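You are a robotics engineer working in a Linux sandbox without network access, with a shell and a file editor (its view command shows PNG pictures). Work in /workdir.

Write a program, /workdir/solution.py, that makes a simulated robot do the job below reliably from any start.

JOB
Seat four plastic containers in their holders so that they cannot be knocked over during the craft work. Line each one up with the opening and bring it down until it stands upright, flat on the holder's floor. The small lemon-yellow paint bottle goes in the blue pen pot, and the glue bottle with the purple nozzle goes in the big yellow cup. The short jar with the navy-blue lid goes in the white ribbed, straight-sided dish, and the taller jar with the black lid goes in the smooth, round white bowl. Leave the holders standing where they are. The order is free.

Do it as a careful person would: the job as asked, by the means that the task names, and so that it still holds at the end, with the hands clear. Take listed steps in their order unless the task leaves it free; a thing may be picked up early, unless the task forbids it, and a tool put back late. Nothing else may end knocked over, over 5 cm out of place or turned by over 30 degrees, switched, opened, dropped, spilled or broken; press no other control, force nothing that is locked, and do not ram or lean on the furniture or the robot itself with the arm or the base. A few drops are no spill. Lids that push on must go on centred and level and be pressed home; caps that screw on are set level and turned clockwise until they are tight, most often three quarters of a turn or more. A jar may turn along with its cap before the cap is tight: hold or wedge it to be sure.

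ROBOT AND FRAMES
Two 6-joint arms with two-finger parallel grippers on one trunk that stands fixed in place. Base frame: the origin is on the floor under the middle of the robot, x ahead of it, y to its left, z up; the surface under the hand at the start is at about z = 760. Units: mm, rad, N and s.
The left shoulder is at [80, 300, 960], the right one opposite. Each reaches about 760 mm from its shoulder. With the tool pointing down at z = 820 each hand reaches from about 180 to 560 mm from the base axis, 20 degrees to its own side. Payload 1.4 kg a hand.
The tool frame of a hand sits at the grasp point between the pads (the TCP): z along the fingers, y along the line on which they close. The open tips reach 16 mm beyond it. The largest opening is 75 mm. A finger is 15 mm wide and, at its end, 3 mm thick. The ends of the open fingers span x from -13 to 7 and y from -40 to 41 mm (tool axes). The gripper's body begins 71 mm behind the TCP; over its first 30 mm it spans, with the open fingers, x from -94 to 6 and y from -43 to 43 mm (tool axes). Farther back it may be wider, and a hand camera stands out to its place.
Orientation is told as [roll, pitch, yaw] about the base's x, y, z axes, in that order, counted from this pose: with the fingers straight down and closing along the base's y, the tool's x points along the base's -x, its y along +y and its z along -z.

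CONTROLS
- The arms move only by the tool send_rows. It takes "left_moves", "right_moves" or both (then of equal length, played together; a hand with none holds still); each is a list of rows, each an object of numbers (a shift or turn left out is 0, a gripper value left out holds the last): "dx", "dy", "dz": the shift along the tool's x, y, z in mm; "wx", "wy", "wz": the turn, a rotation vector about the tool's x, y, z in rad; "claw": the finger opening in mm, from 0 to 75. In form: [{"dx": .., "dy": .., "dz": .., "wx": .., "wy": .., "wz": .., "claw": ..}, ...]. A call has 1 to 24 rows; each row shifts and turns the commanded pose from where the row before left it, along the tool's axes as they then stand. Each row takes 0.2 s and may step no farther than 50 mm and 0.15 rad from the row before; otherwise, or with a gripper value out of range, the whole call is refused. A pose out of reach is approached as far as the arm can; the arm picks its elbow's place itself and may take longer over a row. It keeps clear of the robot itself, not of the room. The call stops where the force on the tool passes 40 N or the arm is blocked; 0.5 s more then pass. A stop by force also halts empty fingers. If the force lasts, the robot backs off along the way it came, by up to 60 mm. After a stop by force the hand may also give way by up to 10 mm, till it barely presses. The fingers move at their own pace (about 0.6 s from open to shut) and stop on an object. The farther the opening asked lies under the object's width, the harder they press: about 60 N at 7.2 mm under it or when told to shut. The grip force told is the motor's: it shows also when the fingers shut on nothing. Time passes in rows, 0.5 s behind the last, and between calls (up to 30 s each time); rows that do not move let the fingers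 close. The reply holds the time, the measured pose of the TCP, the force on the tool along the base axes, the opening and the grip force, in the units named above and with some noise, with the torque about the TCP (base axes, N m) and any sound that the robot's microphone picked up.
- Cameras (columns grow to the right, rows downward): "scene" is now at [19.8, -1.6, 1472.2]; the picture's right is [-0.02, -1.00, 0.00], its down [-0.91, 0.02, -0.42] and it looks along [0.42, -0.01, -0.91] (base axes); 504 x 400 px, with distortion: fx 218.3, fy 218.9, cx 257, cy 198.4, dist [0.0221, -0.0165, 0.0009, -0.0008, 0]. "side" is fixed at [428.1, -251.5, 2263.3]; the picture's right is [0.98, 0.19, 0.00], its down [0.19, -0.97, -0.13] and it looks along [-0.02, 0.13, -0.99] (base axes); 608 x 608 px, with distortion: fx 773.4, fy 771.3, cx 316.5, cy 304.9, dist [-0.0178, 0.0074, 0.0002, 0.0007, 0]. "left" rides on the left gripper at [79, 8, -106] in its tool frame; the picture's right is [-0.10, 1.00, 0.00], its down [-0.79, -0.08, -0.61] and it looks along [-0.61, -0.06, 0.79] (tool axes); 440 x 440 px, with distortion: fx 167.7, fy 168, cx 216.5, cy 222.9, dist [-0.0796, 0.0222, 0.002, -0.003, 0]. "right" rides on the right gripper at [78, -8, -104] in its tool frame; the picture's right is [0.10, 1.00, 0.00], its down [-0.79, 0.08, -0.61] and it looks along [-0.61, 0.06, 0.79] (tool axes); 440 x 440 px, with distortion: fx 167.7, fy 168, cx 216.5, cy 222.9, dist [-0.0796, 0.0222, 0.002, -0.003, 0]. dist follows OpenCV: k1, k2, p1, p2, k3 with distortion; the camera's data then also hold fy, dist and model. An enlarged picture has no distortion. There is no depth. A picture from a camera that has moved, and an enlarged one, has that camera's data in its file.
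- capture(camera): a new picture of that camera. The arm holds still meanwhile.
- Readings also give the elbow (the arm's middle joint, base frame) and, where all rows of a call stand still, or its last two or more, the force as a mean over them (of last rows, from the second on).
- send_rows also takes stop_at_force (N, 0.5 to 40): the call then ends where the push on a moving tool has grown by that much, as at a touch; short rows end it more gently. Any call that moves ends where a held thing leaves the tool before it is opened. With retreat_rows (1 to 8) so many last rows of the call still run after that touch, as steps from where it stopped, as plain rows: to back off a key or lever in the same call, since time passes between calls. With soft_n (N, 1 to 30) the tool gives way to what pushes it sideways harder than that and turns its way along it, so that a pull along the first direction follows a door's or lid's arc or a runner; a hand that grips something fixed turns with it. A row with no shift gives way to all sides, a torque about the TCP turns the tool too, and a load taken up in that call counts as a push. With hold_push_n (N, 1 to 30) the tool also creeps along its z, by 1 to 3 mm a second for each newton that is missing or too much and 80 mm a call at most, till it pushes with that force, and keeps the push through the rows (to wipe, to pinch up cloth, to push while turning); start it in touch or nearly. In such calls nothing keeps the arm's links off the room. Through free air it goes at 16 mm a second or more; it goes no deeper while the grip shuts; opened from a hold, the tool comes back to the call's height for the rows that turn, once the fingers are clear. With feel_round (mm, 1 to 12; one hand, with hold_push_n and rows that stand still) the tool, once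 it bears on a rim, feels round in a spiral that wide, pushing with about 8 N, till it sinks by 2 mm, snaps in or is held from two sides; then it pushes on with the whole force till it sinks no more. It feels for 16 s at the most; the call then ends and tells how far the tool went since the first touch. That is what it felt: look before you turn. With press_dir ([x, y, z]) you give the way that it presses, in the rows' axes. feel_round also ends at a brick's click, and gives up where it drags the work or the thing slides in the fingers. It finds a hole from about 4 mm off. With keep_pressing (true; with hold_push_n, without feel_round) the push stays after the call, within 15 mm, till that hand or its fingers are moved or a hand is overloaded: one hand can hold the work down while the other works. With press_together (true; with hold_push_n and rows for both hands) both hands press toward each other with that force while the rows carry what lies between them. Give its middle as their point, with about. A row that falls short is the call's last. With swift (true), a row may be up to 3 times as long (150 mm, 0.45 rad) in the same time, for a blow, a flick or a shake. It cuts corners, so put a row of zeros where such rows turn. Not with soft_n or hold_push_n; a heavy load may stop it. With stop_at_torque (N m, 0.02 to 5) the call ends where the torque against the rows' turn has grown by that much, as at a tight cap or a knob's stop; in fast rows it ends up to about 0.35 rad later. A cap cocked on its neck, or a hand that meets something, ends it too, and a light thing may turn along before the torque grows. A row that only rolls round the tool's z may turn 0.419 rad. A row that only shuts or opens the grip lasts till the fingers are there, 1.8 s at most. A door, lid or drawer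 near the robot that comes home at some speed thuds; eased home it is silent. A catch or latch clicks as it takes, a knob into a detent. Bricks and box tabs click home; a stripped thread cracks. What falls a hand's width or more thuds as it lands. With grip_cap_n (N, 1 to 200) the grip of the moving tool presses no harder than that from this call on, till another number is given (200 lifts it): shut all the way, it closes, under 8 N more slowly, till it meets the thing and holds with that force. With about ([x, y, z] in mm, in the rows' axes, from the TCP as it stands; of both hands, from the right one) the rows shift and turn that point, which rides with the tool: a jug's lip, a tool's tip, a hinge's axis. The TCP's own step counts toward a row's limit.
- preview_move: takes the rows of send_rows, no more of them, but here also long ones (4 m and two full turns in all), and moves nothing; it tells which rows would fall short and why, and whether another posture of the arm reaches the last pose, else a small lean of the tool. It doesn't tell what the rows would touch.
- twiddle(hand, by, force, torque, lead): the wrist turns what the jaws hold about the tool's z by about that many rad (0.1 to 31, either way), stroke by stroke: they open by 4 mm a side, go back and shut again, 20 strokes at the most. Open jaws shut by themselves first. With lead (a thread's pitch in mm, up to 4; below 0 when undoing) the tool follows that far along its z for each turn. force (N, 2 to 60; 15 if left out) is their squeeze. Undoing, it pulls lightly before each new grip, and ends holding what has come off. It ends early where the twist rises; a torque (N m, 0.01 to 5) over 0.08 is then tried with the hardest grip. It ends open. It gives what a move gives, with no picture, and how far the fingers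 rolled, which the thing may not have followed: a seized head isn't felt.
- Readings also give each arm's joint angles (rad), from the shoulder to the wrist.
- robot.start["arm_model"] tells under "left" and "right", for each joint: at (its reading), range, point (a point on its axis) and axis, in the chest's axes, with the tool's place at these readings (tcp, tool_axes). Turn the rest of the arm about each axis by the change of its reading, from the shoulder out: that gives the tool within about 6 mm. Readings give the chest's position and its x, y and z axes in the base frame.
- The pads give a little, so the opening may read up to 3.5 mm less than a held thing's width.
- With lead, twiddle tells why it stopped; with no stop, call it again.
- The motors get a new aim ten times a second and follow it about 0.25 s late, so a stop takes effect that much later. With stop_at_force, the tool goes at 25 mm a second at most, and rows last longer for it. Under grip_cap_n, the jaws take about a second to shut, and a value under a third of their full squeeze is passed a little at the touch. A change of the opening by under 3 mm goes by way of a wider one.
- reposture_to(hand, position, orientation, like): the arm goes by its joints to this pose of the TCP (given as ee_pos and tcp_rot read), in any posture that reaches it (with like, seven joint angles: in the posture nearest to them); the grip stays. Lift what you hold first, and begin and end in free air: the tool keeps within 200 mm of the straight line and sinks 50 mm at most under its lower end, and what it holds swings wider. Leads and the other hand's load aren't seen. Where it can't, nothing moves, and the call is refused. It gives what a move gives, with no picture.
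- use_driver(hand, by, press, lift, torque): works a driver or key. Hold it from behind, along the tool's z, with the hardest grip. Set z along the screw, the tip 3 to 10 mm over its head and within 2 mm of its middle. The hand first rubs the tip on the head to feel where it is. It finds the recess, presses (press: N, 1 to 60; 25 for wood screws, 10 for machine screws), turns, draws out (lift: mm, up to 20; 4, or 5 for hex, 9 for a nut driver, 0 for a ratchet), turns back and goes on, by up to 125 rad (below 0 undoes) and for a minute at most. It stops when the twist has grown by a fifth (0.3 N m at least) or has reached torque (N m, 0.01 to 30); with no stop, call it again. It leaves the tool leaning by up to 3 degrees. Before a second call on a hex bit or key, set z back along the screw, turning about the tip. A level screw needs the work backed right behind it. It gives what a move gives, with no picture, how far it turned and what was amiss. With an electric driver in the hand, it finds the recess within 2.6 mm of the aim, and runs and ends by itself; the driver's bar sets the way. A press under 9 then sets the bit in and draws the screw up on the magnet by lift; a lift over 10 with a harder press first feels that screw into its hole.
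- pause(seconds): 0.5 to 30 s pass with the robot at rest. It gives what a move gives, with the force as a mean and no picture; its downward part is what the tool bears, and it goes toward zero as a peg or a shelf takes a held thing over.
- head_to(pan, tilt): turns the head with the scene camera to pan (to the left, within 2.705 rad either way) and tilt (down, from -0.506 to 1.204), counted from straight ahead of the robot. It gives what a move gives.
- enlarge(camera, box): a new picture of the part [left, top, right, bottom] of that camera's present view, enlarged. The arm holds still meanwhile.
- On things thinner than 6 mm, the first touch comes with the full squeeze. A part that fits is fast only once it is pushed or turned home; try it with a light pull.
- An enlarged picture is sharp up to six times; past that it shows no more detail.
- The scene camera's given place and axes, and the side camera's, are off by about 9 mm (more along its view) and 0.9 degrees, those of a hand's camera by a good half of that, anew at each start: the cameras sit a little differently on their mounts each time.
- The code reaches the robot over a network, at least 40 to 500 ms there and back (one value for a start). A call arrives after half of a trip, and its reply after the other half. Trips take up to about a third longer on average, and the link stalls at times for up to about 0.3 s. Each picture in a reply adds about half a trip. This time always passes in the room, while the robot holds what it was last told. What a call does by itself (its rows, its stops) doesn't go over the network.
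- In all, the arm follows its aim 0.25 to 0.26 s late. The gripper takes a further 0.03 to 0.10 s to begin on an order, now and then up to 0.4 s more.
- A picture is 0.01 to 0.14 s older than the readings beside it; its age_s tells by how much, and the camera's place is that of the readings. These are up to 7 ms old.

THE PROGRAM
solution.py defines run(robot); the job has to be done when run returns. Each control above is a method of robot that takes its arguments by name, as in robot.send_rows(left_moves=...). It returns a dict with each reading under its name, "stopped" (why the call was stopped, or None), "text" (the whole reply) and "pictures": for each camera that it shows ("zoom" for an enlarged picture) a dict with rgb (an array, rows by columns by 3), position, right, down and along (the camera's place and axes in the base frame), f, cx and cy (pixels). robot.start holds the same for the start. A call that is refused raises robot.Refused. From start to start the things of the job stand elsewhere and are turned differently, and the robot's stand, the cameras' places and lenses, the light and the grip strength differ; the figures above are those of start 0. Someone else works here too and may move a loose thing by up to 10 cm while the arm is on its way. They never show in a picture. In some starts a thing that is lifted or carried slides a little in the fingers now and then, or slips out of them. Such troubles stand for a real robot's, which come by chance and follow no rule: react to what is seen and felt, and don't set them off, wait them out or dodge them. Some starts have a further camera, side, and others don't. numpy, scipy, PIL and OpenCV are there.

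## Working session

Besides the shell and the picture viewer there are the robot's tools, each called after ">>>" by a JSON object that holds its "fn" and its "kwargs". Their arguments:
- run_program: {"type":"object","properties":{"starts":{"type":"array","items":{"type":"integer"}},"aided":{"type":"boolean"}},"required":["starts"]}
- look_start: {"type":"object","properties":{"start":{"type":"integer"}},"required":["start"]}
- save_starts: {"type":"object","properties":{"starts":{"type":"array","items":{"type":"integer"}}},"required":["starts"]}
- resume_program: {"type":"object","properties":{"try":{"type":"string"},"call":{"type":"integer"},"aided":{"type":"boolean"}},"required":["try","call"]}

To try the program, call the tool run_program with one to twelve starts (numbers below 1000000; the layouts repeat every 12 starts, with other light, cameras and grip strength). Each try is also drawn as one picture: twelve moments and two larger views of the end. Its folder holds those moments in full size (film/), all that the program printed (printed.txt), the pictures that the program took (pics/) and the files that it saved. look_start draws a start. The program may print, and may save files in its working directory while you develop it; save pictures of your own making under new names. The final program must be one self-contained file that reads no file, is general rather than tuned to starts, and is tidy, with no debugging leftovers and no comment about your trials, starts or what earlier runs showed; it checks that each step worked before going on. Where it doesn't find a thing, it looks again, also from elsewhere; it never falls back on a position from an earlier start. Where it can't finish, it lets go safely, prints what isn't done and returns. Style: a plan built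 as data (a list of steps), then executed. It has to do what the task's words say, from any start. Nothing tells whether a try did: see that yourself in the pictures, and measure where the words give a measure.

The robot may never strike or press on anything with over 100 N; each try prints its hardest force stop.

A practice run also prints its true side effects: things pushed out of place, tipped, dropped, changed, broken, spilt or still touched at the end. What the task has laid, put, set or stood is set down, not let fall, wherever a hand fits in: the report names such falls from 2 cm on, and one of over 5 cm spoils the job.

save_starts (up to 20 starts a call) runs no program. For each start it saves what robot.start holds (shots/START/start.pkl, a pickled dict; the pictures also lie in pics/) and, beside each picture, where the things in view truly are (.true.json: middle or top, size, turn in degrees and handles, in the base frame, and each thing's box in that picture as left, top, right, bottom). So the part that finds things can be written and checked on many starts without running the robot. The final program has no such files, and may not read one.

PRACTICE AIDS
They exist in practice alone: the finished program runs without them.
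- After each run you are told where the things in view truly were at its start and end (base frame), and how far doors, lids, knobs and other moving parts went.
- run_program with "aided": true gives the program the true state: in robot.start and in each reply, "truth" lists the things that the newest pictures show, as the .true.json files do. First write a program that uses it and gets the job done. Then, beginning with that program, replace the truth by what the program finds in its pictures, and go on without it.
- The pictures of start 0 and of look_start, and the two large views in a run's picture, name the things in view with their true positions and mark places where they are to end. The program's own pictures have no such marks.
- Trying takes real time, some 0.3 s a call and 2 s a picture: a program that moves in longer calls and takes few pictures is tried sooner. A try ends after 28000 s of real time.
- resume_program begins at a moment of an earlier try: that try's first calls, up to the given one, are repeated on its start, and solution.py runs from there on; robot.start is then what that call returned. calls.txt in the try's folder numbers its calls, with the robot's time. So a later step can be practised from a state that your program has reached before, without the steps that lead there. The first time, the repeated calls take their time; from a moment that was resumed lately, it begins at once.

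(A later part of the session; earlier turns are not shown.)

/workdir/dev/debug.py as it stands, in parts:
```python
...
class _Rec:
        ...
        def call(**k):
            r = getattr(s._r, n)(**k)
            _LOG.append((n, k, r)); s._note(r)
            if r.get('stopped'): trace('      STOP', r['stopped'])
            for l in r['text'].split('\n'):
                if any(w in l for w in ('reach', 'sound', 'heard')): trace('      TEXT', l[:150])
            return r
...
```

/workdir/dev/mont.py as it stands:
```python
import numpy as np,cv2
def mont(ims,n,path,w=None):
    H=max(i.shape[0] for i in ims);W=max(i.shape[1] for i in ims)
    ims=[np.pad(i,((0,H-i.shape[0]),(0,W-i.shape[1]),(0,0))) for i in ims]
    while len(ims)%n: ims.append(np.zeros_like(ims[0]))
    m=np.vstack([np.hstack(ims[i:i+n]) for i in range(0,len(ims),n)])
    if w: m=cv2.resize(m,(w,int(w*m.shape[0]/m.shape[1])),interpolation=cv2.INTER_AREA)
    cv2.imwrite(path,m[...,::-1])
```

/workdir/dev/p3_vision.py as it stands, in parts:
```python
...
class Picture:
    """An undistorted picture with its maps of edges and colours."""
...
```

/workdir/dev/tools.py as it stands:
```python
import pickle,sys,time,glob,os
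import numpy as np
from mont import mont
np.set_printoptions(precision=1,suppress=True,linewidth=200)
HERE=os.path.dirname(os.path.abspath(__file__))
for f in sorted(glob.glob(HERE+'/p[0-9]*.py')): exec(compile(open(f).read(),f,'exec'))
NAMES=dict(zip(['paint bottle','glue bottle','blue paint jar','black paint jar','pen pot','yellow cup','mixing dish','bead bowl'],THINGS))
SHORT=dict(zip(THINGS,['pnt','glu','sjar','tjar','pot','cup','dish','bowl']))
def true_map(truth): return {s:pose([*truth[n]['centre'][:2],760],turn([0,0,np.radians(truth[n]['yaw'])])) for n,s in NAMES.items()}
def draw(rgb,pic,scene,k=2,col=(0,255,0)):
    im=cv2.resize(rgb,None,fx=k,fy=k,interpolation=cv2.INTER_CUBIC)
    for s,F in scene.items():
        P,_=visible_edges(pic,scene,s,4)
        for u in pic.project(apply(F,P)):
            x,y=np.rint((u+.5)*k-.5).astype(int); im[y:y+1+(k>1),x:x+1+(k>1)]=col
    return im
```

```bash
cd /workdir; tail -8 runs/010_start0/trace.txt; cut -c1-150 runs/010_start3/trace.txt; grep -c enlarge runs/010_start3/calls.txt; ls -l --time-style=full-iso runs/010_start3/pics | awk '{print $7,$9}' | grep png | cut -c1-8,19- | paste -sd' '
```

```text
[28]   table [-8.3 -7.   4.7] [-1.9 -3.4  4.5] pot=0.78 tjar=0.75 bowl=0.65 dish=0.76 sjar=0.75 pnt=0.64
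[28] CARRY glu
[29]       TRUE glu [518.0, -331.0, 1042.0] 0
[30]       TRUE glu [523.0, -407.0, 1014.0] 1
[31]   load stay [-0.1 -0.   0.3] [-0.3 -0.  -0.3] glu=0.79
[31]   table [ 2.5 -8.1  8.8] [ 0.  -1.7  3. ] cup=0.38
[31]   relocated cup None
[31] TROUBLE the yellow cup is not where it was
[2] mount left [-2.9 -2.1  4.6] [-0.7  0.2  0.3] 0.87
[4] mount right [ 5.1 -0.8  6.5] [ 0.1 -0.3 -0.1] 0.85
[8] survey 17.41 [-0.5 -0.3] cup=0.72 glu=0.73 pot=0.63 tjar=0.84 bowl=0.71 dish=0.76 sjar=0.78 pnt=0.55
[8]   at cup=[ 567.2 -376.4] glu=[ 587.8 -221.4] pot=[ 603.9 -100.7] tjar=[481.4 404.5] bowl=[489.3 277.9] dish=[630.3 120.4] sjar=[485.3 138.6] pnt=[
[8] CHOOSE_GRIP glu
[8] grip right [45.  0.  0.] 36.67
[8] APPROACH glu
[10]   table [14.   4.2  0.4] [-1.   0.2 -1. ] cup=0.72 glu=0.73 pot=0.77 dish=0.54
[11]    edge [0.4 1.1 3.7] [ 0.1 -0.2 -0.5] 2.17
[12]    edge [0.7 0.5 1. ] [-0.1 -0.3  0.2] 0.99
[13]   table [14.6  6.8  0.1] [-1.5  0.2 -1.6] cup=0.75 glu=0.67 pot=0.76
[13]  miss [0.3 3.6 0.6] [-0.6 -0.3 -0.5] 3.67 [2.8 0.5 2.8] 75.10
[14]    edge [ 0.3 -0.4  0. ] [-0.2 -0.2 -0.1] 0.49
[15]   table [14.8  6.8 -0.1] [-1.6  0.2 -1.6] cup=0.73 glu=0.66 pot=0.75
[15]  miss [ 0.3 -0.3 -0.2] [-0.3 -0.2 -0. ] 0.40 [-4.1 -1.  -0.7] 75.10
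[15] GRASP glu
[16]    edge [-1.5  0.3 -1.6] [0.2 0.4 0. ] 1.77
[17]    edge [ 1.2 -0.2  0.5] [-0.1 -0.2  0.2] 1.23
[18]    edge [-0.3 -0.2 -0.4] [ 0.   0.1 -0. ] 0.43
[19]   table [16.   5.3 -0.9] [-1.6  0.  -1.5] cup=0.71 glu=0.75 pot=0.79
[19]  miss [ 2.9 -1.2 -1.1] [-0.   0.   0.1] 3.20 [8.  0.6 0. ] 75.10
[20]    edge [-0.9 -0.6 -5.1] [-0.1  0.4  0. ] 2.81
[21]    edge [ 0.3 -0.2  2.9] [0.3 0.  0.1] 1.48
[22]    edge [-1.2 -0.2 -2.8] [ 0.1 -0.2 -0.1] 1.84
[23]    edge [ 0.3 -0.2  1.5] [ 0.1 -0.2 -0.1] 0.83
[24]   table [15.7  5.1 -0.8] [-1.5 -0.  -1.5] cup=0.72 glu=0.75 pot=0.77
[24]  miss [ 0.  -0.4  1.6] [ 0.1 -0.2 -0.1] 0.92 [-2.2 -0.7 -0.9] 75.10
[25]       TRUE glu [573.0, -228.0, 848.0] 0
[25]  closed 28.70 58.10
[25] LIFT glu
[26]       TRUE glu [572.0, -228.0, 867.0] 1
[27]   load stay [-0.7 -0.5  0.9] [-0.2  0.4 -0. ] glu=0.77
[27]   table [14.2  5.8 -2.2] [-1.2  0.2 -1.2] cup=0.72 pot=0.78
[27] CARRY glu
[28]       TRUE glu [554.0, -376.0, 1012.0] 1
[29]   load stay [-0.2 -0.   0.3] [-0.1 -0.   0.1] glu=0.73
[29]   table [15.6 19.8 -5.1] [ 1.7 -1.4 -4.3] cup=0.60
[30]       TRUE glu [553.0, -389.0, 1017.0] 4
[30]    edge [-0.2 -0.9  4.5] [ 0.4 -0.6 -0.2] 3.39
[31]       TRUE glu [550.0, -387.0, 1005.0] 5
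[31]    edge [-1.1  0.2 -7.3] [-0.1  1.1  0. ] 5.55
[32]       TRUE glu [556.0, -388.0, 1015.0] 5
[32]    edge [ 2.1 -0.9  3.7] [-0.1 -0.8  0.4] 4.72
[33]       TRUE glu [551.0, -389.0, 1012.0] 4
[33]    edge [-0.7  0.7 -0.3] [ 0.3  0.1 -0.2] 1.06
[34]   load stay [-0.1  0.   0.1] [-0.   0.1 -0.1] glu=0.74
[34]   table [15.6 18.9 -2.3] [ 1.8 -1.3 -4.3] cup=0.57
[34]  miss [-0.5 -0.9  2.4] [ 0.4  0.2 -0.2] 2.55 [ 1.8 -0.7 -2.6] 28.70
[34] LOWER glu
[35]       TRUE glu [552.0, -386.0, 986.0] 5
[35]    edge [0.8 0.2 0.3] [-0.2  0.4  0. ] 0.86
[36]   load stay [-0.  0.  0.] [ 0.1 -0.   0.1] glu=0.75
[36]   table [14.9 17.3  0.9] [ 1.2 -0.7 -3.7] cup=0.61
[36]  miss [-0.3 -2.2  3.5] [-0.7  1.   0.7] 3.16 [ 8.2 -2.4  1.6] 28.70
[37]       TRUE glu [553.0, -387.0, 983.0] 4
[37]    edge [-0.6 -1.  -0.1] [-0.1 -0.   0.2] 0.73
[38]   load stay [ 0.1  0.  -0.1] [ 0.  -0.1  0. ] glu=0.74
[38]   table [15.  16.6  0.8] [ 1.1 -0.5 -3.6] cup=0.63
[38]  miss [-0.4 -2.4 -0.2] [-0.1  0.1  0.4] 1.54 [ 5.2 -2.8 -0.5] 28.70
[39]       TRUE glu [553.0, -385.0, 939.0] 3
[39]    edge [-0.4  0.4  0.5] [ 0.2 -0.1 -0.2] 0.62
[40]   load stay [-0.1  0.  -0. ] [ 0.   0.4 -0.1] glu=0.87
[40]   table [14.1 11.8  1.6] [-0.4 -0.4 -2. ] cup=0.68
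[40]  miss [-1.6 -5.7  1.4] [-1.1  0.4  1.5] 2.18 [ 4.  -1.4 -0.6] 28.70
[41]       TRUE glu [554.0, -380.0, 935.0] 2
[41]    edge [-0.7  0.4 -1.8] [-0.1  0.3  0.2] 2.12
[42]       TRUE glu [555.0, -381.0, 936.0] 2
[42]    edge [ 0.3 -0.1 -0.7] [-0.3 -0.2  0. ] 1.03
[43]   load stay [-0.  0.  0.] [ 0.   0.1 -0. ] glu=0.85
[43]   table [14.  11.8  1. ] [-0.7 -0.4 -1.7] cup=0.74
[43]  miss [ 0.2 -0.1 -1.3] [-0.5 -0.1  0.3] 1.62 [ 1.5 -0.7 -3.4] 28.70
[44]       TRUE glu [555.0, -381.0, 897.0] 1
[44]       TRUE cup [553.0, -378.0, 835.0] 0
[44]    edge [-0.   0.2  3. ] [ 0.3 -0.1  0. ] 1.57
[45]       TRUE glu [554.0, -380.0, 893.0] 1
[45]    edge [-0.8 -0.2 -0.7] [ 0.  -0.1 -0.1] 0.85
[46]   load stay [ 0.  -0.  -0.1] [-0.1 -0.1 -0.1] glu=0.84
[46]   table [12.4  9.4  0.4] [-1.3 -0.6 -1. ] cup=0.75
[46]  miss [-2.8 -3.2 -1.3] [-0.6 -0.4  0.7] 1.92 [ 1.5  0.2 -0.8] 28.70
[47]       TRUE glu [557.0, -379.0, 890.0] 0
[47]       TRUE cup [555.0, -378.0, 835.0] 0
[47]   probe [ 0.2  0.8 44.3] [12.7 -1.1 17. ] [-6.7  0.3 -3.7]
[48]       TRUE glu [557.0, -379.0, 885.0] 0
[48]       TRUE cup [557.0, -377.0, 835.0] 0
[48]   probe [ 0.8  0.4 39.5] [10.8 -2.  13.8] [ 2.3 -0.5  0. ]
[49]       TRUE glu [557.0, -378.0, 884.0] 0
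[49]   probe [ 0.4  0.2 38. ] [10.8 -1.9 12.2] [-2.   1.7 -1.2]
[50]       TRUE glu [558.0, -379.0, 884.0] 0
[50]       TRUE cup [558.0, -378.0, 835.0] 0
[50]   probe [ 1.8  0.2 37.9] [10.1 -1.6  9.3] [-0.9 -0.4 -0.2]
[51]   press [ 0.9  0.3 36.8] [-5.6  1.1 -8.8] [0.8 0.1 0.1]
[53]       TRUE glu [558.0, -379.0, 883.0] 0
[53]   load stay [-0.1  0.   0.2] [-0.1 -0.2  0. ] glu=0.80
[53]   table [11.2  9.4  1.7] [-1.3  0.5 -1.1] cup=0.76
[53]   rest [-3.6 -0.4 38.4] 0.71 [ 1.8 -1.3  0.2]
[53] RELEASE glu
[56]   table [11.8  8.6  1.6] [-1.3  0.8 -1. ] cup=0.81 glu=0.78
[56] WITHDRAW glu
[62] survey 16.68 [-0.6 -0.4] cup=0.75 glu=0.78 pot=0.65 tjar=0.83 bowl=0.72 dish=0.75 sjar=0.77 pnt=0.54
[62]   at cup=[ 579.  -376.5] glu=[ 572.9 -373.8] pot=[ 606.1 -101.3] tjar=[483. 404.] bowl=[491.1 277.5] dish=[632.4 120. ] sjar=[487.  138.2] pnt=[4
[62] CHOOSE_GRIP pnt
[62] grip right [40.  0.  0.] 4.63
[62] APPROACH pnt
[64]   table [ 9.6  3.9 -1.8] [-0.5 -0.  -1.8] pot=0.80 tjar=0.76 bowl=0.73 dish=0.67 sjar=0.76 pnt=0.75
[65]    edge [ 1.1 -2.  -1.3] [-0.2 -0.   0.3] 2.36
[66]    edge [-1.2 -0.2 -0.1] [-0.1  0.4 -0.2] 1.25
[67]   table [10.5  2.7 -2. ] [-0.2  0.1 -1.6] pot=0.74 tjar=0.73 bowl=0.71 dish=0.76 sjar=0.73 pnt=0.77
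[67]  miss [-0.1 -1.4 -0.2] [ 0.1  0.5 -0. ] 1.49 [ 0.4 -0.2 -0.8] 74.80
[67] GRASP pnt
[68]    edge [-1.3  0.1  0.7] [ 0.1  0.3 -0.1] 1.31
[69]    edge [ 1.3 -0.5 -0.7] [ 0.1 -0.1  0.1] 1.51
[70]    edge [-1.   0.8 -1.1] [-0.   0.1 -0.1] 1.34
[71]    edge [ 0.5 -1.4 -0.7] [-0.   0.3  0.1] 1.59
[72]   table [ 9.4  3.7 -2.7] [-0.3  0.1 -1.8] pot=0.74 tjar=0.71 bowl=0.63 dish=0.84 sjar=0.69 pnt=0.70
[72]  miss [-0.6 -0.  -1.5] [-0.2  0.2 -0.1] 0.97 [-0.5 -0.3 -0.5] 74.80
[73]       TRUE pnt [441.0, 8.0, 807.0] 0
[73]  closed 24.10 58.00
[73] LIFT pnt
[74]       TRUE pnt [441.0, 7.0, 828.0] 0
[75]   load stay [-0.4  0.1  1. ] [ 0.1 -0.4 -0.1] pnt=0.75
[75]   table [10.6  4.6 -3.9] [-0.4  0.1 -1.8] pot=0.70 tjar=0.70 bowl=0.68 dish=0.69 sjar=0.75
[75] CARRY pnt
[76]       TRUE pnt [592.0, -103.0, 934.0] 0
[77]   load stay [ 0.4  0.  -0.9] [-0.  -0.3  0. ] pnt=0.82
[77]   table [12.5  9.5 -1.4] [-1.1 -0.1 -1.9] pot=0.73 dish=0.69
[78]       TRUE pnt [590.0, -107.0, 909.0] 1
[78]    edge [-0.9  1.6 -5.9] [-0.1  0.5 -0.2] 3.60
[79]       TRUE pnt [593.0, -109.0, 917.0] 1
[79]    edge [ 1.3 -0.5  2.1] [0.2 0.  0.4] 1.73
[80]   load stay [ 0.1  0.  -0.3] [ 0. -0. -0.] pnt=0.82
[80]   table [12.5 10.  -1.6] [-1.1 -0.  -1.9] pot=0.73 dish=0.71
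[80]  miss [1.2 0.2 2. ] [0.2 0.1 0.3] 1.47 [-6.5 -1.6 -4.6] 24.10
[80] LOWER pnt
[81]       TRUE pnt [589.0, -111.0, 864.0] 1
[81]    edge [-1.9 -0.7 -6.8] [-0.1  0.5 -0. ] 4.49
[82]       TRUE pnt [592.0, -110.0, 872.0] 1
[82]    edge [0.6 0.4 1.3] [ 0.1  0.  -0.1] 0.92
[83]   load stay [ 0.1 -0.1 -0.3] [-0.   0.2  0. ] pnt=0.81
[83]   table [12.8  8.9 -1.7] [-1.   0.1 -1.8] pot=0.77 dish=0.70
[83]  miss [ 0.6 -1.   1.4] [0.1 0.3 0.1] 1.47 [-3.9 -1.6 -4. ] 24.10
[84]       TRUE pnt [592.0, -110.0, 826.0] 0
[84]    edge [-0.9  0.4 -0.4] [-0.1 -0.2  0. ] 0.89
[85]   load slid [ 1.6 -0.1 -2.9] [ 0.3  0.7 -0.2] pnt=0.87
[85]   table [13.5  7.7 -1.1] [-0.9  0.  -1.7] pot=0.78 dish=0.69
[85]  miss [-3.  -2.2  1.4] [ 0.3  0.4 -0.1] 4.56 [ 0.4 -0.2  1.3] 24.10
[86]       TRUE pnt [597.0, -107.0, 826.0] 1
[86]    edge [2.7 0.4 2.2] [ 0.  -0.3 -0.2] 3.33
[87]       TRUE pnt [591.0, -109.0, 817.0] 1
[87]    edge [-2.8 -1.8 -6.5] [-0.2  0.8 -0.1] 5.61
[88]       TRUE pnt [596.0, -108.0, 827.0] 0
[88]    edge [0.9 0.6 3.2] [ 0.4 -0.1  0.2] 2.02
[89]       TRUE pnt [595.0, -108.0, 823.0] 0
[89]    edge [ 0.3 -0.6 -0.5] [ 0.1 -0.  -0. ] 0.80
[90]   load slid [0.  0.1 0.4] [ 0.2  1.5 -0.1] pnt=0.93
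[90]   table [13.   8.2 -1.5] [-1.   0.  -1.8] pot=0.79 dish=0.72
[90]  miss [-0.1  0.4 -1.3] [ 0.2  1.4 -0.2] 2.38 [ 2.8  1.1 -0.3] 24.10
[91]       TRUE pnt [594.0, -106.0, 821.0] 1
[91]    edge [-0.9  0.1 -2.7] [-0.1  0.5  0.1] 2.15
[92]       TRUE pnt [595.0, -107.0, 823.0] 2
[92]    edge [-0.7 -1.  -1.7] [-0.1 -0.1 -0.1] 1.44
[93]   load stay [-0.  0. -0.] [ 0.  -0.2 -0. ] pnt=0.80
[93]   table [13.   8.9 -2.1] [-1.   0.2 -1.7] pot=0.76 dish=0.72
[93]  miss [-0.9 -0.1 -2.3] [-0.2 -0.1 -0.1] 1.36 [ 5.7  2.3 -1.7] 24.10
[94]       TRUE pnt [599.0, -107.0, 826.0] 2
[94]   probe [ 3.   2.1 20.2] [6.6 0.1 6. ] [ 1.4  0.6 -0.4]
[95]       TRUE pnt [595.0, -108.0, 823.0] 2
[95]   probe [-1.7 -0.6 16. ] [ 0.7 -1.6 -0.8] [-0.5  0.3  0.2]
[96]       TRUE pnt [584.0, -112.0, 812.0] 1
[96]   press [-14.9  -4.2   5.2] [ 2.9 -0.1  0.5] [-9.6 -4.  -0.4]
[97]       TRUE pnt [582.0, -112.0, 811.0] 1
[98]   load stay [-0.  -0.  -0.1] [-0. -1.  0.] pnt=0.98
[98]   table [13.2  6.6 -1. ] [-0.9 -0.1 -1.7] pot=0.80 dish=0.75
[98]   rest [-14.1  -6.    5.4] 1.73 [-1.8 -0.8  0.7]
[98] RELEASE pnt
[99]       TRUE pnt [581.0, -114.0, 810.0] 0
[99]       TRUE pot [592.0, -110.0, 809.0] 0
[101]   table [14.5  8.4 -1.9] [-1.   0.2 -1.8] pot=0.79 dish=0.67 pnt=0.94
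[101] WITHDRAW pnt
[108] survey 16.37 [-0.5 -0.5] cup=0.75 glu=0.78 pot=0.66 tjar=0.83 bowl=0.73 dish=0.75 sjar=0.77
[108] survey 16.28 [-0.5 -0.5] cup=0.75 glu=0.78 pot=0.66 tjar=0.83 bowl=0.73 dish=0.75 sjar=0.77
[108]   at cup=[ 579.1 -375.9] glu=[ 572.9 -373.3] pot=[ 605.8 -101.9] tjar=[483.4 404.5] bowl=[491.4 278. ] dish=[632.8 120.4] sjar=[487.4 138.6]
[112] survey 15.76 [-0.5 -0.5] cup=0.74 glu=0.76 pot=0.63 tjar=0.82 bowl=0.70 dish=0.75 sjar=0.78 pnt=0.76
[112]   at cup=[ 576.  -376.3] glu=[ 569.9 -373.6] pot=[ 603.1 -102.5] tjar=[481.3 404.2] bowl=[489.3 277.2] dish=[630.3 119.9] sjar=[485. 138.] pnt=[
[112] CHOOSE_GRIP tjar
[112] grip left [35.  0.  0.] 3.06
[112] APPROACH tjar
[114]   table [-2.4  9.3  5. ] [-1.3 -1.6 -2.4] tjar=0.84 bowl=0.66
[115]    edge [ 1.5  3.3 -0.5] [-0.5 -0.3 -0.3] 3.65
[116]    edge [-0.6  0.3 -1.5] [ 0.1  0.2 -0.1] 1.05
[117]   table [-0.6  9.4  3.8] [-1.7 -1.5 -2.4] tjar=0.77 bowl=0.67
[117]  miss [ 1.2  1.  -2.7] [-0.3  0.2 -0.1] 2.05 [ 5.   1.6 -0.7] 75.10
[117] GRASP tjar
[118]    edge [ 0.5 -1.4  2.5] [-0.2 -0.2  0.2] 1.93
[119]    edge [-0.   1.  -0.6] [ 0.1 -0.2 -0.2] 1.03
[120]   table [-1.3  8.7  4.2] [-1.1 -1.4 -2.2] tjar=0.74 bowl=0.65
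[120]  miss [ 0.4 -0.8 -0.2] [0.8 0.  0.2] 1.01 [-1.7 -1.2  2.2] 75.10
[121]       TRUE tjar [481.0, 394.0, 804.0] 0
[121]  closed 62.30 58.50
[121] LIFT tjar
[122]       TRUE tjar [480.0, 394.0, 826.0] 0
[123]   load stay [-0.  -0.6 -0.2] [ 0.3 -0.2 -0.1] tjar=0.82
[123]   table [-1.6  7.4  6.6] [-2.  -1.  -1.6] bowl=0.64
[123] CARRY tjar
[124]       TRUE tjar [490.0, 271.0, 877.0] 1
[125]   load stay [-0.  -0.1 -0.1] [-0.1  0.1  0.1] tjar=0.75
[125]   table [1.5 7.2 2.6] [-1.9 -1.9 -2.2] bowl=0.59 dish=0.73 sjar=0.77
[126]       TRUE tjar [487.0, 272.0, 864.0] 1
[126]    edge [ 0.2  2.  -1.5] [-0.2  0.1 -0.2] 2.29
[127]       TRUE tjar [485.0, 270.0, 863.0] 1
[127]    edge [-1.4  0.4 -1.6] [-0.   0.4 -0. ] 2.15
[128]       TRUE tjar [489.0, 270.0, 866.0] 0
[128]    edge [ 2.3 -0.2  1.5] [ 0.  -0.3  0.2] 2.95
[129]       TRUE tjar [485.0, 269.0, 864.0] 1
[129]    edge [-1.5 -0.5 -0.9] [-0.   0.2  0.2] 1.85
[130]   load stay [-0.  -0.   0.1] [ 0. -0. -0.] tjar=0.79
[130]   table [1.9 7.1 2.6] [-1.9 -1.9 -2.1] bowl=0.59 dish=0.74 sjar=0.75
[130]  miss [-1.  -0.4 -1. ] [-0.1  0.2  0.1] 1.45 [ 5.1 -0.1 -1.4] 62.30
[130] LOWER tjar
[131]       TRUE tjar [487.0, 269.0, 829.0] 1
[131]    edge [0.2 0.8 0.8] [-0.3  0.1 -0.2] 1.16
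[132]   load stay [ 0.1  0.  -0.4] [-0.   0.1  0. ] tjar=0.79
[132]   table [3.1 6.4 2.8] [-1.5 -1.4 -2.2] bowl=0.67 dish=0.76 sjar=0.73
[132]  miss [1.2 0.1 1.3] [ 0.1  0.6 -0.3] 0.67 [-0.2 -0.3 -0.5] 62.30
[133]       TRUE tjar [485.0, 270.0, 824.0] 0
[133]   probe [-0.8  0.1 19.9] [11.8 -1.9 15.5] [ 7.  -0.4 -2.9]
[134]       TRUE tjar [487.0, 270.0, 824.0] 0
[134]   probe [ 1.  -0.2 18.8] [ 9.6 -1.6  5.3] [ 0.4  0.7 -1.2]
[135]       TRUE tjar [486.0, 270.0, 820.0] 0
[135]   probe [-0.5 -0.2 15.1] [10.2 -0.9  6. ] [ 0.6 -0.3  0. ]
[136]       TRUE tjar [487.0, 269.0, 818.0] 0
[136]   probe [ 0.6 -0.1 13.6] [ 9.7 -0.7  4.5] [ 0.1 -0.5 -0.1]
[137]   probe [ 1.1 -0.2 12.9] [ 8.9 -0.5  2.2] [-0.1 -0.5  2. ]
[138]   probe [ 1.2 -0.1 12.8] [ 7.9 -0.6 -0.7] [-0.9  0.   3.7]
[139]   press [ 0.7 -0.2 12.7] [-5.6  0.4 -6.2] [2.  0.6 3. ]
[141]   load stay [ 0.1 -0.  -0.3] [0.  0.1 0. ] tjar=0.78
[141]   table [3.5 6.5 2.5] [-1.4 -1.4 -2.3] bowl=0.66 dish=0.79 sjar=0.73
[141]   rest [ 0.8 -0.6 12.8] 0.30 [ 0.  -0.6 -0.2]
[141] RELEASE tjar
[144]   table [2.3 7.2 2.8] [-1.7 -1.6 -2.3] bowl=0.70 dish=0.75 sjar=0.75 tjar=0.86
[144] WITHDRAW tjar
[150] survey 16.08 [-0.6 -0.5] cup=0.76 glu=0.79 pot=0.65 tjar=0.86 bowl=0.63 dish=0.75 sjar=0.76
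[150] survey 16.07 [-0.6 -0.5] cup=0.76 glu=0.79 pot=0.65 tjar=0.86 bowl=0.63 dish=0.75 sjar=0.76
[150]   at cup=[ 579.4 -377.2] glu=[ 573.3 -374.5] pot=[ 605.7 -102.9] tjar=[492.3 277.4] bowl=[493.3 276. ] dish=[632.5 119.2] sjar=[487.1 137.4]
[154] survey 15.03 [-0.7 -0.5] cup=0.73 glu=0.78 pot=0.64 tjar=0.87 bowl=0.64 dish=0.73 sjar=0.78 pnt=0.75
[154]   at cup=[ 576.  -378.4] glu=[ 570.  -375.5] pot=[ 602.5 -104.4] tjar=[489.1 275.5] bowl=[490.  274.3] dish=[629.  117.6] sjar=[484.  135.8] pnt
[154] CHOOSE_GRIP sjar
[154] grip left [40.  0.  0.] 23.68
[154] APPROACH sjar
[156]   table [2.5 3.1 3.1] [-2.  -1.7 -2. ] cup=0.66 pot=0.84 tjar=0.73 bowl=0.72 dish=0.73 sjar=0.78
[157]    edge [ 2.9 -2.5  3.4] [ 0.1 -0.7  0.1] 4.28
[158]    edge [-1.9  0.9 -2.9] [0.1 0.6 0.1] 2.61
[159]    edge [-0.5  0.7 -1.3] [ 0.1  0.1 -0.1] 1.07
[160]   table [2.  4.3 3.3] [-2.  -1.5 -2.1] cup=0.58 pot=0.83 tjar=0.72 bowl=0.65 dish=0.78 sjar=0.71
[160]  miss [-1.1  2.1 -1.2] [ 0.1  0.3 -0.2] 2.51 [ 1.7 -1.6 -2.4] 75.10
[160] GRASP sjar
[161]    edge [-0.3 -0.7  2.1] [-0.2  0.   0.1] 1.28
[162]    edge [0.1 0.6 0.4] [-0.1 -0.1 -0.1] 0.69
[163]   table [3.4 4.2 3.7] [-1.8 -1.4 -2.2] pot=0.95 bowl=0.62 dish=0.66 sjar=0.71
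[163]  miss [1.5 0.4 0.8] [ 0.1 -0.  -0.2] 1.62 [-0.5  0.   3.2] 75.10
[164]    edge [ 0.8 -0.5  0.6] [ 0.1  0.  -0. ] 1.02
[165]   table [3.3 4.9 3.4] [-2.  -1.6 -2.1] pot=0.95 bowl=0.59 dish=0.82 sjar=0.71
[165]  miss [1.  0.5 0.4] [-0.1 -0.2  0. ] 1.16 [ 2.9 -0.7  0.5] 75.10
[166]  closed 56.00 58.20
[166] LIFT sjar
[167]       TRUE sjar [479.0, 131.0, 810.0] 1
[168]   load stay [-0.8  0.3  1.3] [-0.2 -0.5  0.1] sjar=0.71
[168]   table [3.9 5.3 2.4] [-2.  -1.5 -2.1] cup=0.77 pot=0.85 tjar=0.59 bowl=0.65 dish=0.36
[168] CARRY sjar
[169]       TRUE sjar [621.0, 111.0, 862.0] 0
[170]       TRUE sjar [621.0, 111.0, 861.0] 0
[170]   load stay [-0.3 -0.1  0.5] [ 0.   0.1 -0. ] sjar=0.71
[170]   table [1.9 5.4 4. ] [-2.2 -1.3 -2.2] pot=0.73 dish=0.59
[171]       TRUE sjar [623.0, 111.0, 846.0] 0
[171]    edge [1.1 0.3 2.8] [-0.2 -0.  -0. ] 1.90
[172]       TRUE sjar [623.0, 111.0, 845.0] 0
[172]   load stay [ 0.3  0.  -0.9] [-0.1 -0.7  0.1] sjar=0.70
[172]   table [2.2 5.2 3.7] [-2.3 -1.1 -2.4] pot=0.73 dish=0.58
[172]  miss [0.7 0.6 3.1] [-0.3 -0.5 -0.1] 2.13 [-0.2 -1.1  1.2] 56.00
[172] LOWER sjar
[173]       TRUE sjar [621.0, 111.0, 809.0] 1
[173]    edge [-1.4  0.2 -1.1] [ 0.1 -0.2 -0.1] 1.33
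[174]   load stay [ 1.5  0.2 -1.4] [ 0.   0.8 -0.1] sjar=0.79
[174]   table [4.  3.7 1.6] [-2.2 -0.7 -2.5] pot=0.74 dish=0.62
[174]  miss [-0.8  0.2 -3.2] [ 0.2  1.1 -0.3] 2.54 [1.5 0.4 1.1] 56.00
[175]       TRUE sjar [624.0, 111.0, 809.0] 0
[175]    edge [ 0.9 -1.1 -2. ] [-0.   0.5  0.1] 1.44
[176]   load stay [ 0.3  0.1 -0.3] [ 0.1  0.2 -0.1] sjar=0.80
[176]   table [4.5 4.6 0.9] [-2.3 -0.5 -2.6] pot=0.82 dish=0.64
[176]  miss [ 0.9  1.  -2.7] [-0.1  0.8 -0.2] 1.81 [ 2.5 -1.2 -2.6] 56.00
[177]       TRUE sjar [623.0, 112.0, 804.0] 0
[177]   probe [-0.9  0.7 14.6] [ 6.6 -2.5 16.1] [ 5.5 -0.9 -0.9]
[178]       TRUE sjar [623.0, 111.0, 798.0] 1
[178]   probe [-0.3  0.3  9.4] [ 6.5 -2.7 15.5] [ 7.1 -2.1 -1.8]
[179]       TRUE sjar [625.0, 111.0, 801.0] 1
[179]   probe [ 1.8 -0.4 11.8] [ 7.  -2.9  7.7] [-8.2  2.3 -1.8]
[180]       TRUE sjar [624.0, 109.0, 801.0] 1
[180]   probe [ 1.2 -0.7 11.4] [ 4.2 -1.9  3.1] [-2.1  1.2 -0.5]
[181]       TRUE sjar [620.0, 111.0, 796.0] 0
[181]   press [-3.5  1.   6.6] [-3.3  1.1 -6. ] [ 4.6 -3.2  1.9]
[183]   load stay [ 0.2  0.1 -0.5] [ 0.  -0.1 -0. ] sjar=0.73
[183]   table [4.1 5.4 2.2] [-2.  -0.8 -2.6] pot=0.82 dish=0.62
[183]   rest [-4.   0.1  8.2] 0.54 [-2.6  1.5 -0.7]
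[183] RELEASE sjar
[186]   table [2.  5.1 2.4] [-2.5 -1.1 -2.5] pot=0.68 dish=0.63 sjar=0.70
[186] WITHDRAW sjar
[193] survey 16.51 [-0.7 -0.4] cup=0.74 glu=0.78 pot=0.64 tjar=0.86 bowl=0.61 dish=0.68 sjar=0.70
[193] survey 16.66 [-0.6 -0.4] cup=0.74 glu=0.78 pot=0.64 tjar=0.86 bowl=0.61 dish=0.68 sjar=0.70
[193]   at cup=[ 578.7 -377.6] glu=[ 572.7 -374.8] pot=[ 604.9 -103.3] tjar=[491.5 277. ] bowl=[492.3 275.7] dish=[631.1 119.1] sjar=[628.6 119.5]
[197] survey 15.31 [-0.7 -0.5] cup=0.74 glu=0.78 pot=0.63 tjar=0.85 bowl=0.64 dish=0.69 sjar=0.73 pnt=0.77
[197]   at cup=[ 576.1 -378.1] glu=[ 570.  -375.2] pot=[ 602.7 -104. ] tjar=[489.5 276. ] bowl=[490.2 274.8] dish=[629.1 118.2] sjar=[626.4 118.7] pnt
73
00:00:00 000_left.png 00:00:00 000_right.png 00:00:00 000_scene.png 00:00:00 000_side.png 00:00:00 002_zoom.png 00:00:00 005_zoom.png 00:00:00 007_zoom.png 00:00:00 008_zoom.png 00:00:00 009_zoom.png 00:00:00 012_zoom.png 00:00:00 016_zoom.png 00:00:00 018_zoom.png 00:00:00 023_zoom.png 00:00:00 029_zoom.png 00:00:00 033_zoom.png 00:00:00 036_zoom.png 00:00:00 042_zoom.png 00:00:00 044_zoom.png 00:00:00 047_zoom.png 00:00:00 049_zoom.png 00:00:00 053_zoom.png 00:00:00 057_zoom.png 00:00:00 066_zoom.png 00:00:00 070_zoom.png 00:00:00 075_zoom.png 00:00:00 076_zoom.png 00:00:00 077_zoom.png 00:00:00 080_zoom.png 00:00:00 084_zoom.png 00:00:00 090_zoom.png 00:00:00 093_zoom.png 00:00:00 096_zoom.png 00:00:00 100_zoom.png 00:00:00 103_zoom.png 00:00:00 106_zoom.png 00:00:00 111_zoom.png 00:00:00 115_zoom.png 00:00:00 120_zoom.png 00:00:00 124_zoom.png 00:00:00 130_zoom.png 00:00:00 131_zoom.png 00:00:00 132_zoom.png 00:00:00 134_zoom.png 00:00:00 135_zoom.png 00:00:00 136_zoom.png 00:00:00 139_zoom.png 00:00:00 142_zoom.png 00:00:00 146_zoom.png 00:00:00 149_zoom.png 00:00:00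 151_zoom.png 00:00:00 157_zoom.png 00:00:00 159_zoom.png 00:00:00 169_zoom.png 00:00:00 173_zoom.png 00:00:00 177_zoom.png 00:00:00 178_zoom.png 00:00:00 179_zoom.png 00:00:00 182_zoom.png 00:00:00 183_zoom.png 00:00:00 184_zoom.png 00:00:00 186_zoom.png 00:00:00 191_zoom.png 00:00:00 194_zoom.png 00:00:00 196_zoom.png 00:00:00 199_zoom.png 00:00:00 202_zoom.png 00:00:00 204_zoom.png 00:00:00 206_zoom.png 00:00:00 208_zoom.png 00:00:00 216_zoom.png 00:00:00 219_zoom.png 00:00:00 225_zoom.png 00:00:00 226_zoom.png 00:00:00 227_zoom.png 00:00:00 229_zoom.png 00:00:00 230_zoom.png 00:00:00 231_zoom.png
```

```bash
cd /workdir/dev; cat > ov.py <<'E'
# ov.py run call... : overlays of logged fits
from tools import *
S={v:k for k,v in SHORT.items()}
ims=[]
for a in sys.argv[1:]:
    if not a.isdigit(): st,L,F=pickle.load(open(glob.glob(f'../runs/{a}/log.pkl')[0],'rb'));continue
    shot=L[int(a)-1][2]['pictures']['zoom'];pic=Picture(shot);f=[f for f in F if f[0]==int(a)]
    ims.append(draw(shot['rgb'],pic,{S[k]:v for k,v in f[-1][2].items()} if f else {},3)[:1000,200:1120])
mont(ims,min(len(ims),3),'../v/a.png',min(len(ims),3)*560 if len(ims)>2 else None)
E
python3 ov.py 010_start0 31 010_start3 29
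python3 jt.py ../runs/010_start3/log.pkl | cut -c1-95 | sed -n '3,60p'
```

```text
l 115 [  14.4  273.7 -144.8 -100.8   -6.0  -21.3] [   3.9    7.6   -9.1   -6.4   -6.6   -3.4] [
l 116 [   2.0   -2.6    4.5    6.3  -10.5   -2.7] [   6.2  -14.9    5.3    8.5   -2.7   -2.7] [
l 118 [   5.5   52.0   66.1 -125.2    1.1    0.5] [   0.1   11.1    6.8   -9.9   -8.8   -4.4] [
l 119 [  -9.1    6.7    4.7  -11.1   -9.2   -1.7] [  -1.8   10.7    3.2   -3.2   -5.9   -4.4] [
l 121 [  -1.5    0.6   -0.4    0.9   -3.0   -4.6] [  -0.3   10.1    3.6   -4.1   -2.8    0.2] [
l 122 [  -0.2  -41.2  -47.7   91.9   -2.0   -0.3] [  -0.1  -27.4  -26.1  -10.5   -1.4    0.4] [
l 124 [ 280.0    1.3 -200.1  184.2  -11.4    4.3] [   3.2    0.2   -8.5  -33.7    3.5    4.9] [
l 126 [   2.2   24.7   13.0  -15.8    7.0   -4.3] [   7.2   -2.6  -10.3  -30.2    9.7   -0.7] [
l 127 [   3.3   -1.7    0.7    6.0   -1.7    0.2] [   7.9  -24.4  -23.3  -17.9    4.3   -0.3] [
l 128 [   1.1    1.4  -10.0   -3.4    0.1   -2.2] [   7.4  -27.2  -19.9  -28.3    3.8    1.9] [
l 129 [   1.6   -4.4   12.2    1.1    1.1    1.2] [   4.1  -24.0   -7.3  -25.6    2.3    6.6] [
l 131 [  -2.4   62.3   70.6 -135.0    2.4    3.9] [   0.7   -3.4   -2.8  -37.2   -3.5    3.1] [
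l 133 [   1.4   -3.6   28.5  -34.0    1.6   -4.6] [   4.4  -26.2   -5.2  -34.3    3.7   -1.3] [
l 134 [   1.4    2.0    5.2  -14.3    1.4   -0.4] [   3.3   -0.6   -5.4  -34.8    3.0    2.9] [
l 135 [   0.4    6.1    6.1   -7.2    0.9    1.1] [  -0.2   -0.4   -9.0  -31.4   -0.6    4.5] [
l 136 [  -1.5    5.6   -0.6   -5.9   -2.3   -0.4] [  -1.4    1.5   -5.0  -36.4   -3.0    5.5] [
l 137 [  -1.0    1.5    2.0   -5.5   -0.8    3.4] [  -0.5    4.5   -0.1  -41.6    0.1    3.2] [
l 138 [   0.9    0.5   -0.2   -0.3    2.5    0.7] [   1.5    8.5    6.4  -49.0    1.7   -4.6] [
l 139 [  -0.8   -1.4    2.5   -1.0   -2.5   -0.7] [   0.8    8.7    3.6   15.7    2.9    0.6] [
l 140 [   0.3   -0.0   -0.9    0.9    0.1    0.2] [  -0.3    0.0    0.9   -0.9   -0.1   -0.2] [
l 142 [   0.5    0.0   -0.1   -0.0    0.3    0.4] [  -0.8   -0.0    0.9   -0.9   -0.4   -0.7] [
l 143 [   1.1  -53.8 -100.4  158.1    1.3    1.7] [  -1.9   -9.8  -11.9    8.0   -1.7   -2.4] [
l 145 [  -0.4   -0.9    1.1   -2.2   -1.4   -1.9] [  -1.6   -9.0  -12.9   10.2   -0.4   -0.5] [
l 146 [-999.0  474.0 -843.8  382.2 -243.8 -397.9] [   4.7   -3.4    6.9    4.4   -0.9    1.5] [
l 155 [ 500.6  999.0 -999.0 -440.4 -546.5 -799.3] [  -1.2    9.1  -15.6   -4.8   -2.1   -6.7] [
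l 157 [ -11.5  243.4 -162.8 -104.0  -15.0  -10.6] [  -4.5   10.3   -8.3   -0.4   -6.6   -7.0] [
l 158 [  -4.3    6.2    7.9   10.1   -3.5   -2.6] [  -3.5    5.3    9.0    8.0   -4.0   -4.3] [
l 159 [  -0.9   -3.0    1.8   -7.8   -0.0    1.9] [   0.5  -16.2    1.3   -4.1    5.7    1.1] [
l 161 [   8.6   82.7   32.0 -120.1    9.9    1.4] [  -0.1    9.3    9.5  -12.3    0.0   -0.2] [
l 162 [  -4.9    3.4    4.4   -9.7   -5.0    0.2] [  -4.9   11.4    7.4  -10.8   -8.7   -4.4] [
l 164 [   3.2   -0.1    0.7    0.4    2.2    0.1] [   1.3   -0.2   13.2  -15.9    0.7   -4.9] [
l 166 [   0.6    0.4    9.9  -16.3   -0.1   -0.9] [   0.7   -0.5    3.2    0.4    0.8   -4.0] [
l 167 [   0.4  -48.2  -45.5  107.6    2.7   -0.1] [   0.3  -25.0   -7.8  -15.2   -2.1   -3.9] [
l 169 [ -44.4  671.0 -999.0  719.3    6.7   15.3] [  -2.4    6.7   -9.7  -15.1   -1.3   -0.9] [
l 171 [  -3.0   32.8    0.2  -27.9   -3.6   -4.8] [  -2.2    4.3    6.0  -28.2   -8.1   -7.2] [
l 173 [  -0.5   43.5   68.1 -106.2   -8.1   -0.6] [  -1.9   12.4  -15.4  -11.1   -5.9   -8.0] [
l 175 [   3.2   -0.9    1.6  -10.9    5.9   -4.2] [  -1.2  -23.7    9.8  -28.8    0.1   -8.2] [
l 177 [   1.4   -2.2   30.8  -34.5   -0.5   -2.6] [   1.3  -31.4   17.2  -36.9    0.8   -7.4] [
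l 178 [   0.0   -0.8   29.5  -40.6   -1.2   -0.3] [   2.1  -24.2    2.0  -20.4    2.5   -4.7] [
l 179 [   2.0    2.1  -11.5    5.2    5.2   -0.6] [   0.9   -1.4  -13.4  -16.4   -0.9   -1.8] [
l 180 [  -3.1   -0.1    1.2    0.3  -10.3    0.6] [   0.4    3.3  -11.0   -8.4   -1.9   -0.1] [
l 181 [   0.0    4.3    2.2   12.6    0.3   -1.5] [  -0.0    6.4    4.7    5.6    0.4    1.5] [
l 182 [   0.9    0.7   -1.3    0.6    0.6    0.7] [  -0.9   -0.7    1.3   -0.6   -0.6   -0.7] [
l 184 [  -0.9    0.1   -0.7    0.6   -0.5   -0.7] [  -0.1   -0.8    2.0   -1.1   -0.0   -0.1] [
l 185 [  -2.2  -31.4  -95.1  126.6   -0.1   -0.2] [   2.1  -23.8   -3.4    5.9    0.1    0.1] [
l 187 [   0.7   -4.1    0.9   -0.8    0.3    0.7] [   1.4  -19.6   -4.5    6.8   -0.2   -0.6] [
l 188 [-999.0  669.7 -999.0  588.6 -565.2 -966.9] [   0.5    5.4  -17.9   14.7   -1.6   -0.7] [
l 189 [ -97.5   12.6  -13.5   12.8    1.0   -1.2] [  -2.5    2.0  -12.6    8.4   -3.0   -1.2] [
r   3 [-999.0   46.5 -452.6 -126.7 -477.4 -132.9] [   2.3   -1.7    5.4   -9.7    1.3    1.9] [
r   9 [ 395.9  999.0 -999.0  -50.5 -515.5 -679.6] [   5.1    6.6   -5.3   -6.7    5.8   -1.2] [
r  11 [   8.8  154.1  -44.6 -122.1   28.0    9.5] [   0.9   10.1   -7.6  -13.9    0.5    4.1] [
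r  12 [  -4.4    2.4    8.1  -11.6   -7.7    8.1] [  -4.8   11.1   10.1   -9.6   -4.9    1.3] [
r  14 [  -6.9    0.4    0.1    2.5    3.6    3.7] [  -2.7   12.4  -10.1    9.1    7.5    3.6] [
r  16 [   4.8   47.3   77.6 -115.7   10.8    4.4] [   0.1   11.9    5.6   -8.6    3.2    1.9] [
r  17 [  -4.2    1.6   -5.9   -4.9   -7.9   -0.4] [  -2.5    7.6   -5.7   -7.3   -1.3   -3.0] [
r  18 [   1.8   -1.4    2.9    3.6    3.6   -2.1] [   1.7   -3.9   11.8   -3.9    6.7   -2.5] [
r  20 [   2.2   -3.9   18.7   -7.8   -0.0    0.3] [   3.6  -15.6    5.3    0.3    9.9    1.5] [
r  21 [   3.0   -9.4  -15.7   18.3    8.7    3.3] [   2.5  -13.2   -4.1   -0.5    4.4   -0.1] [
```

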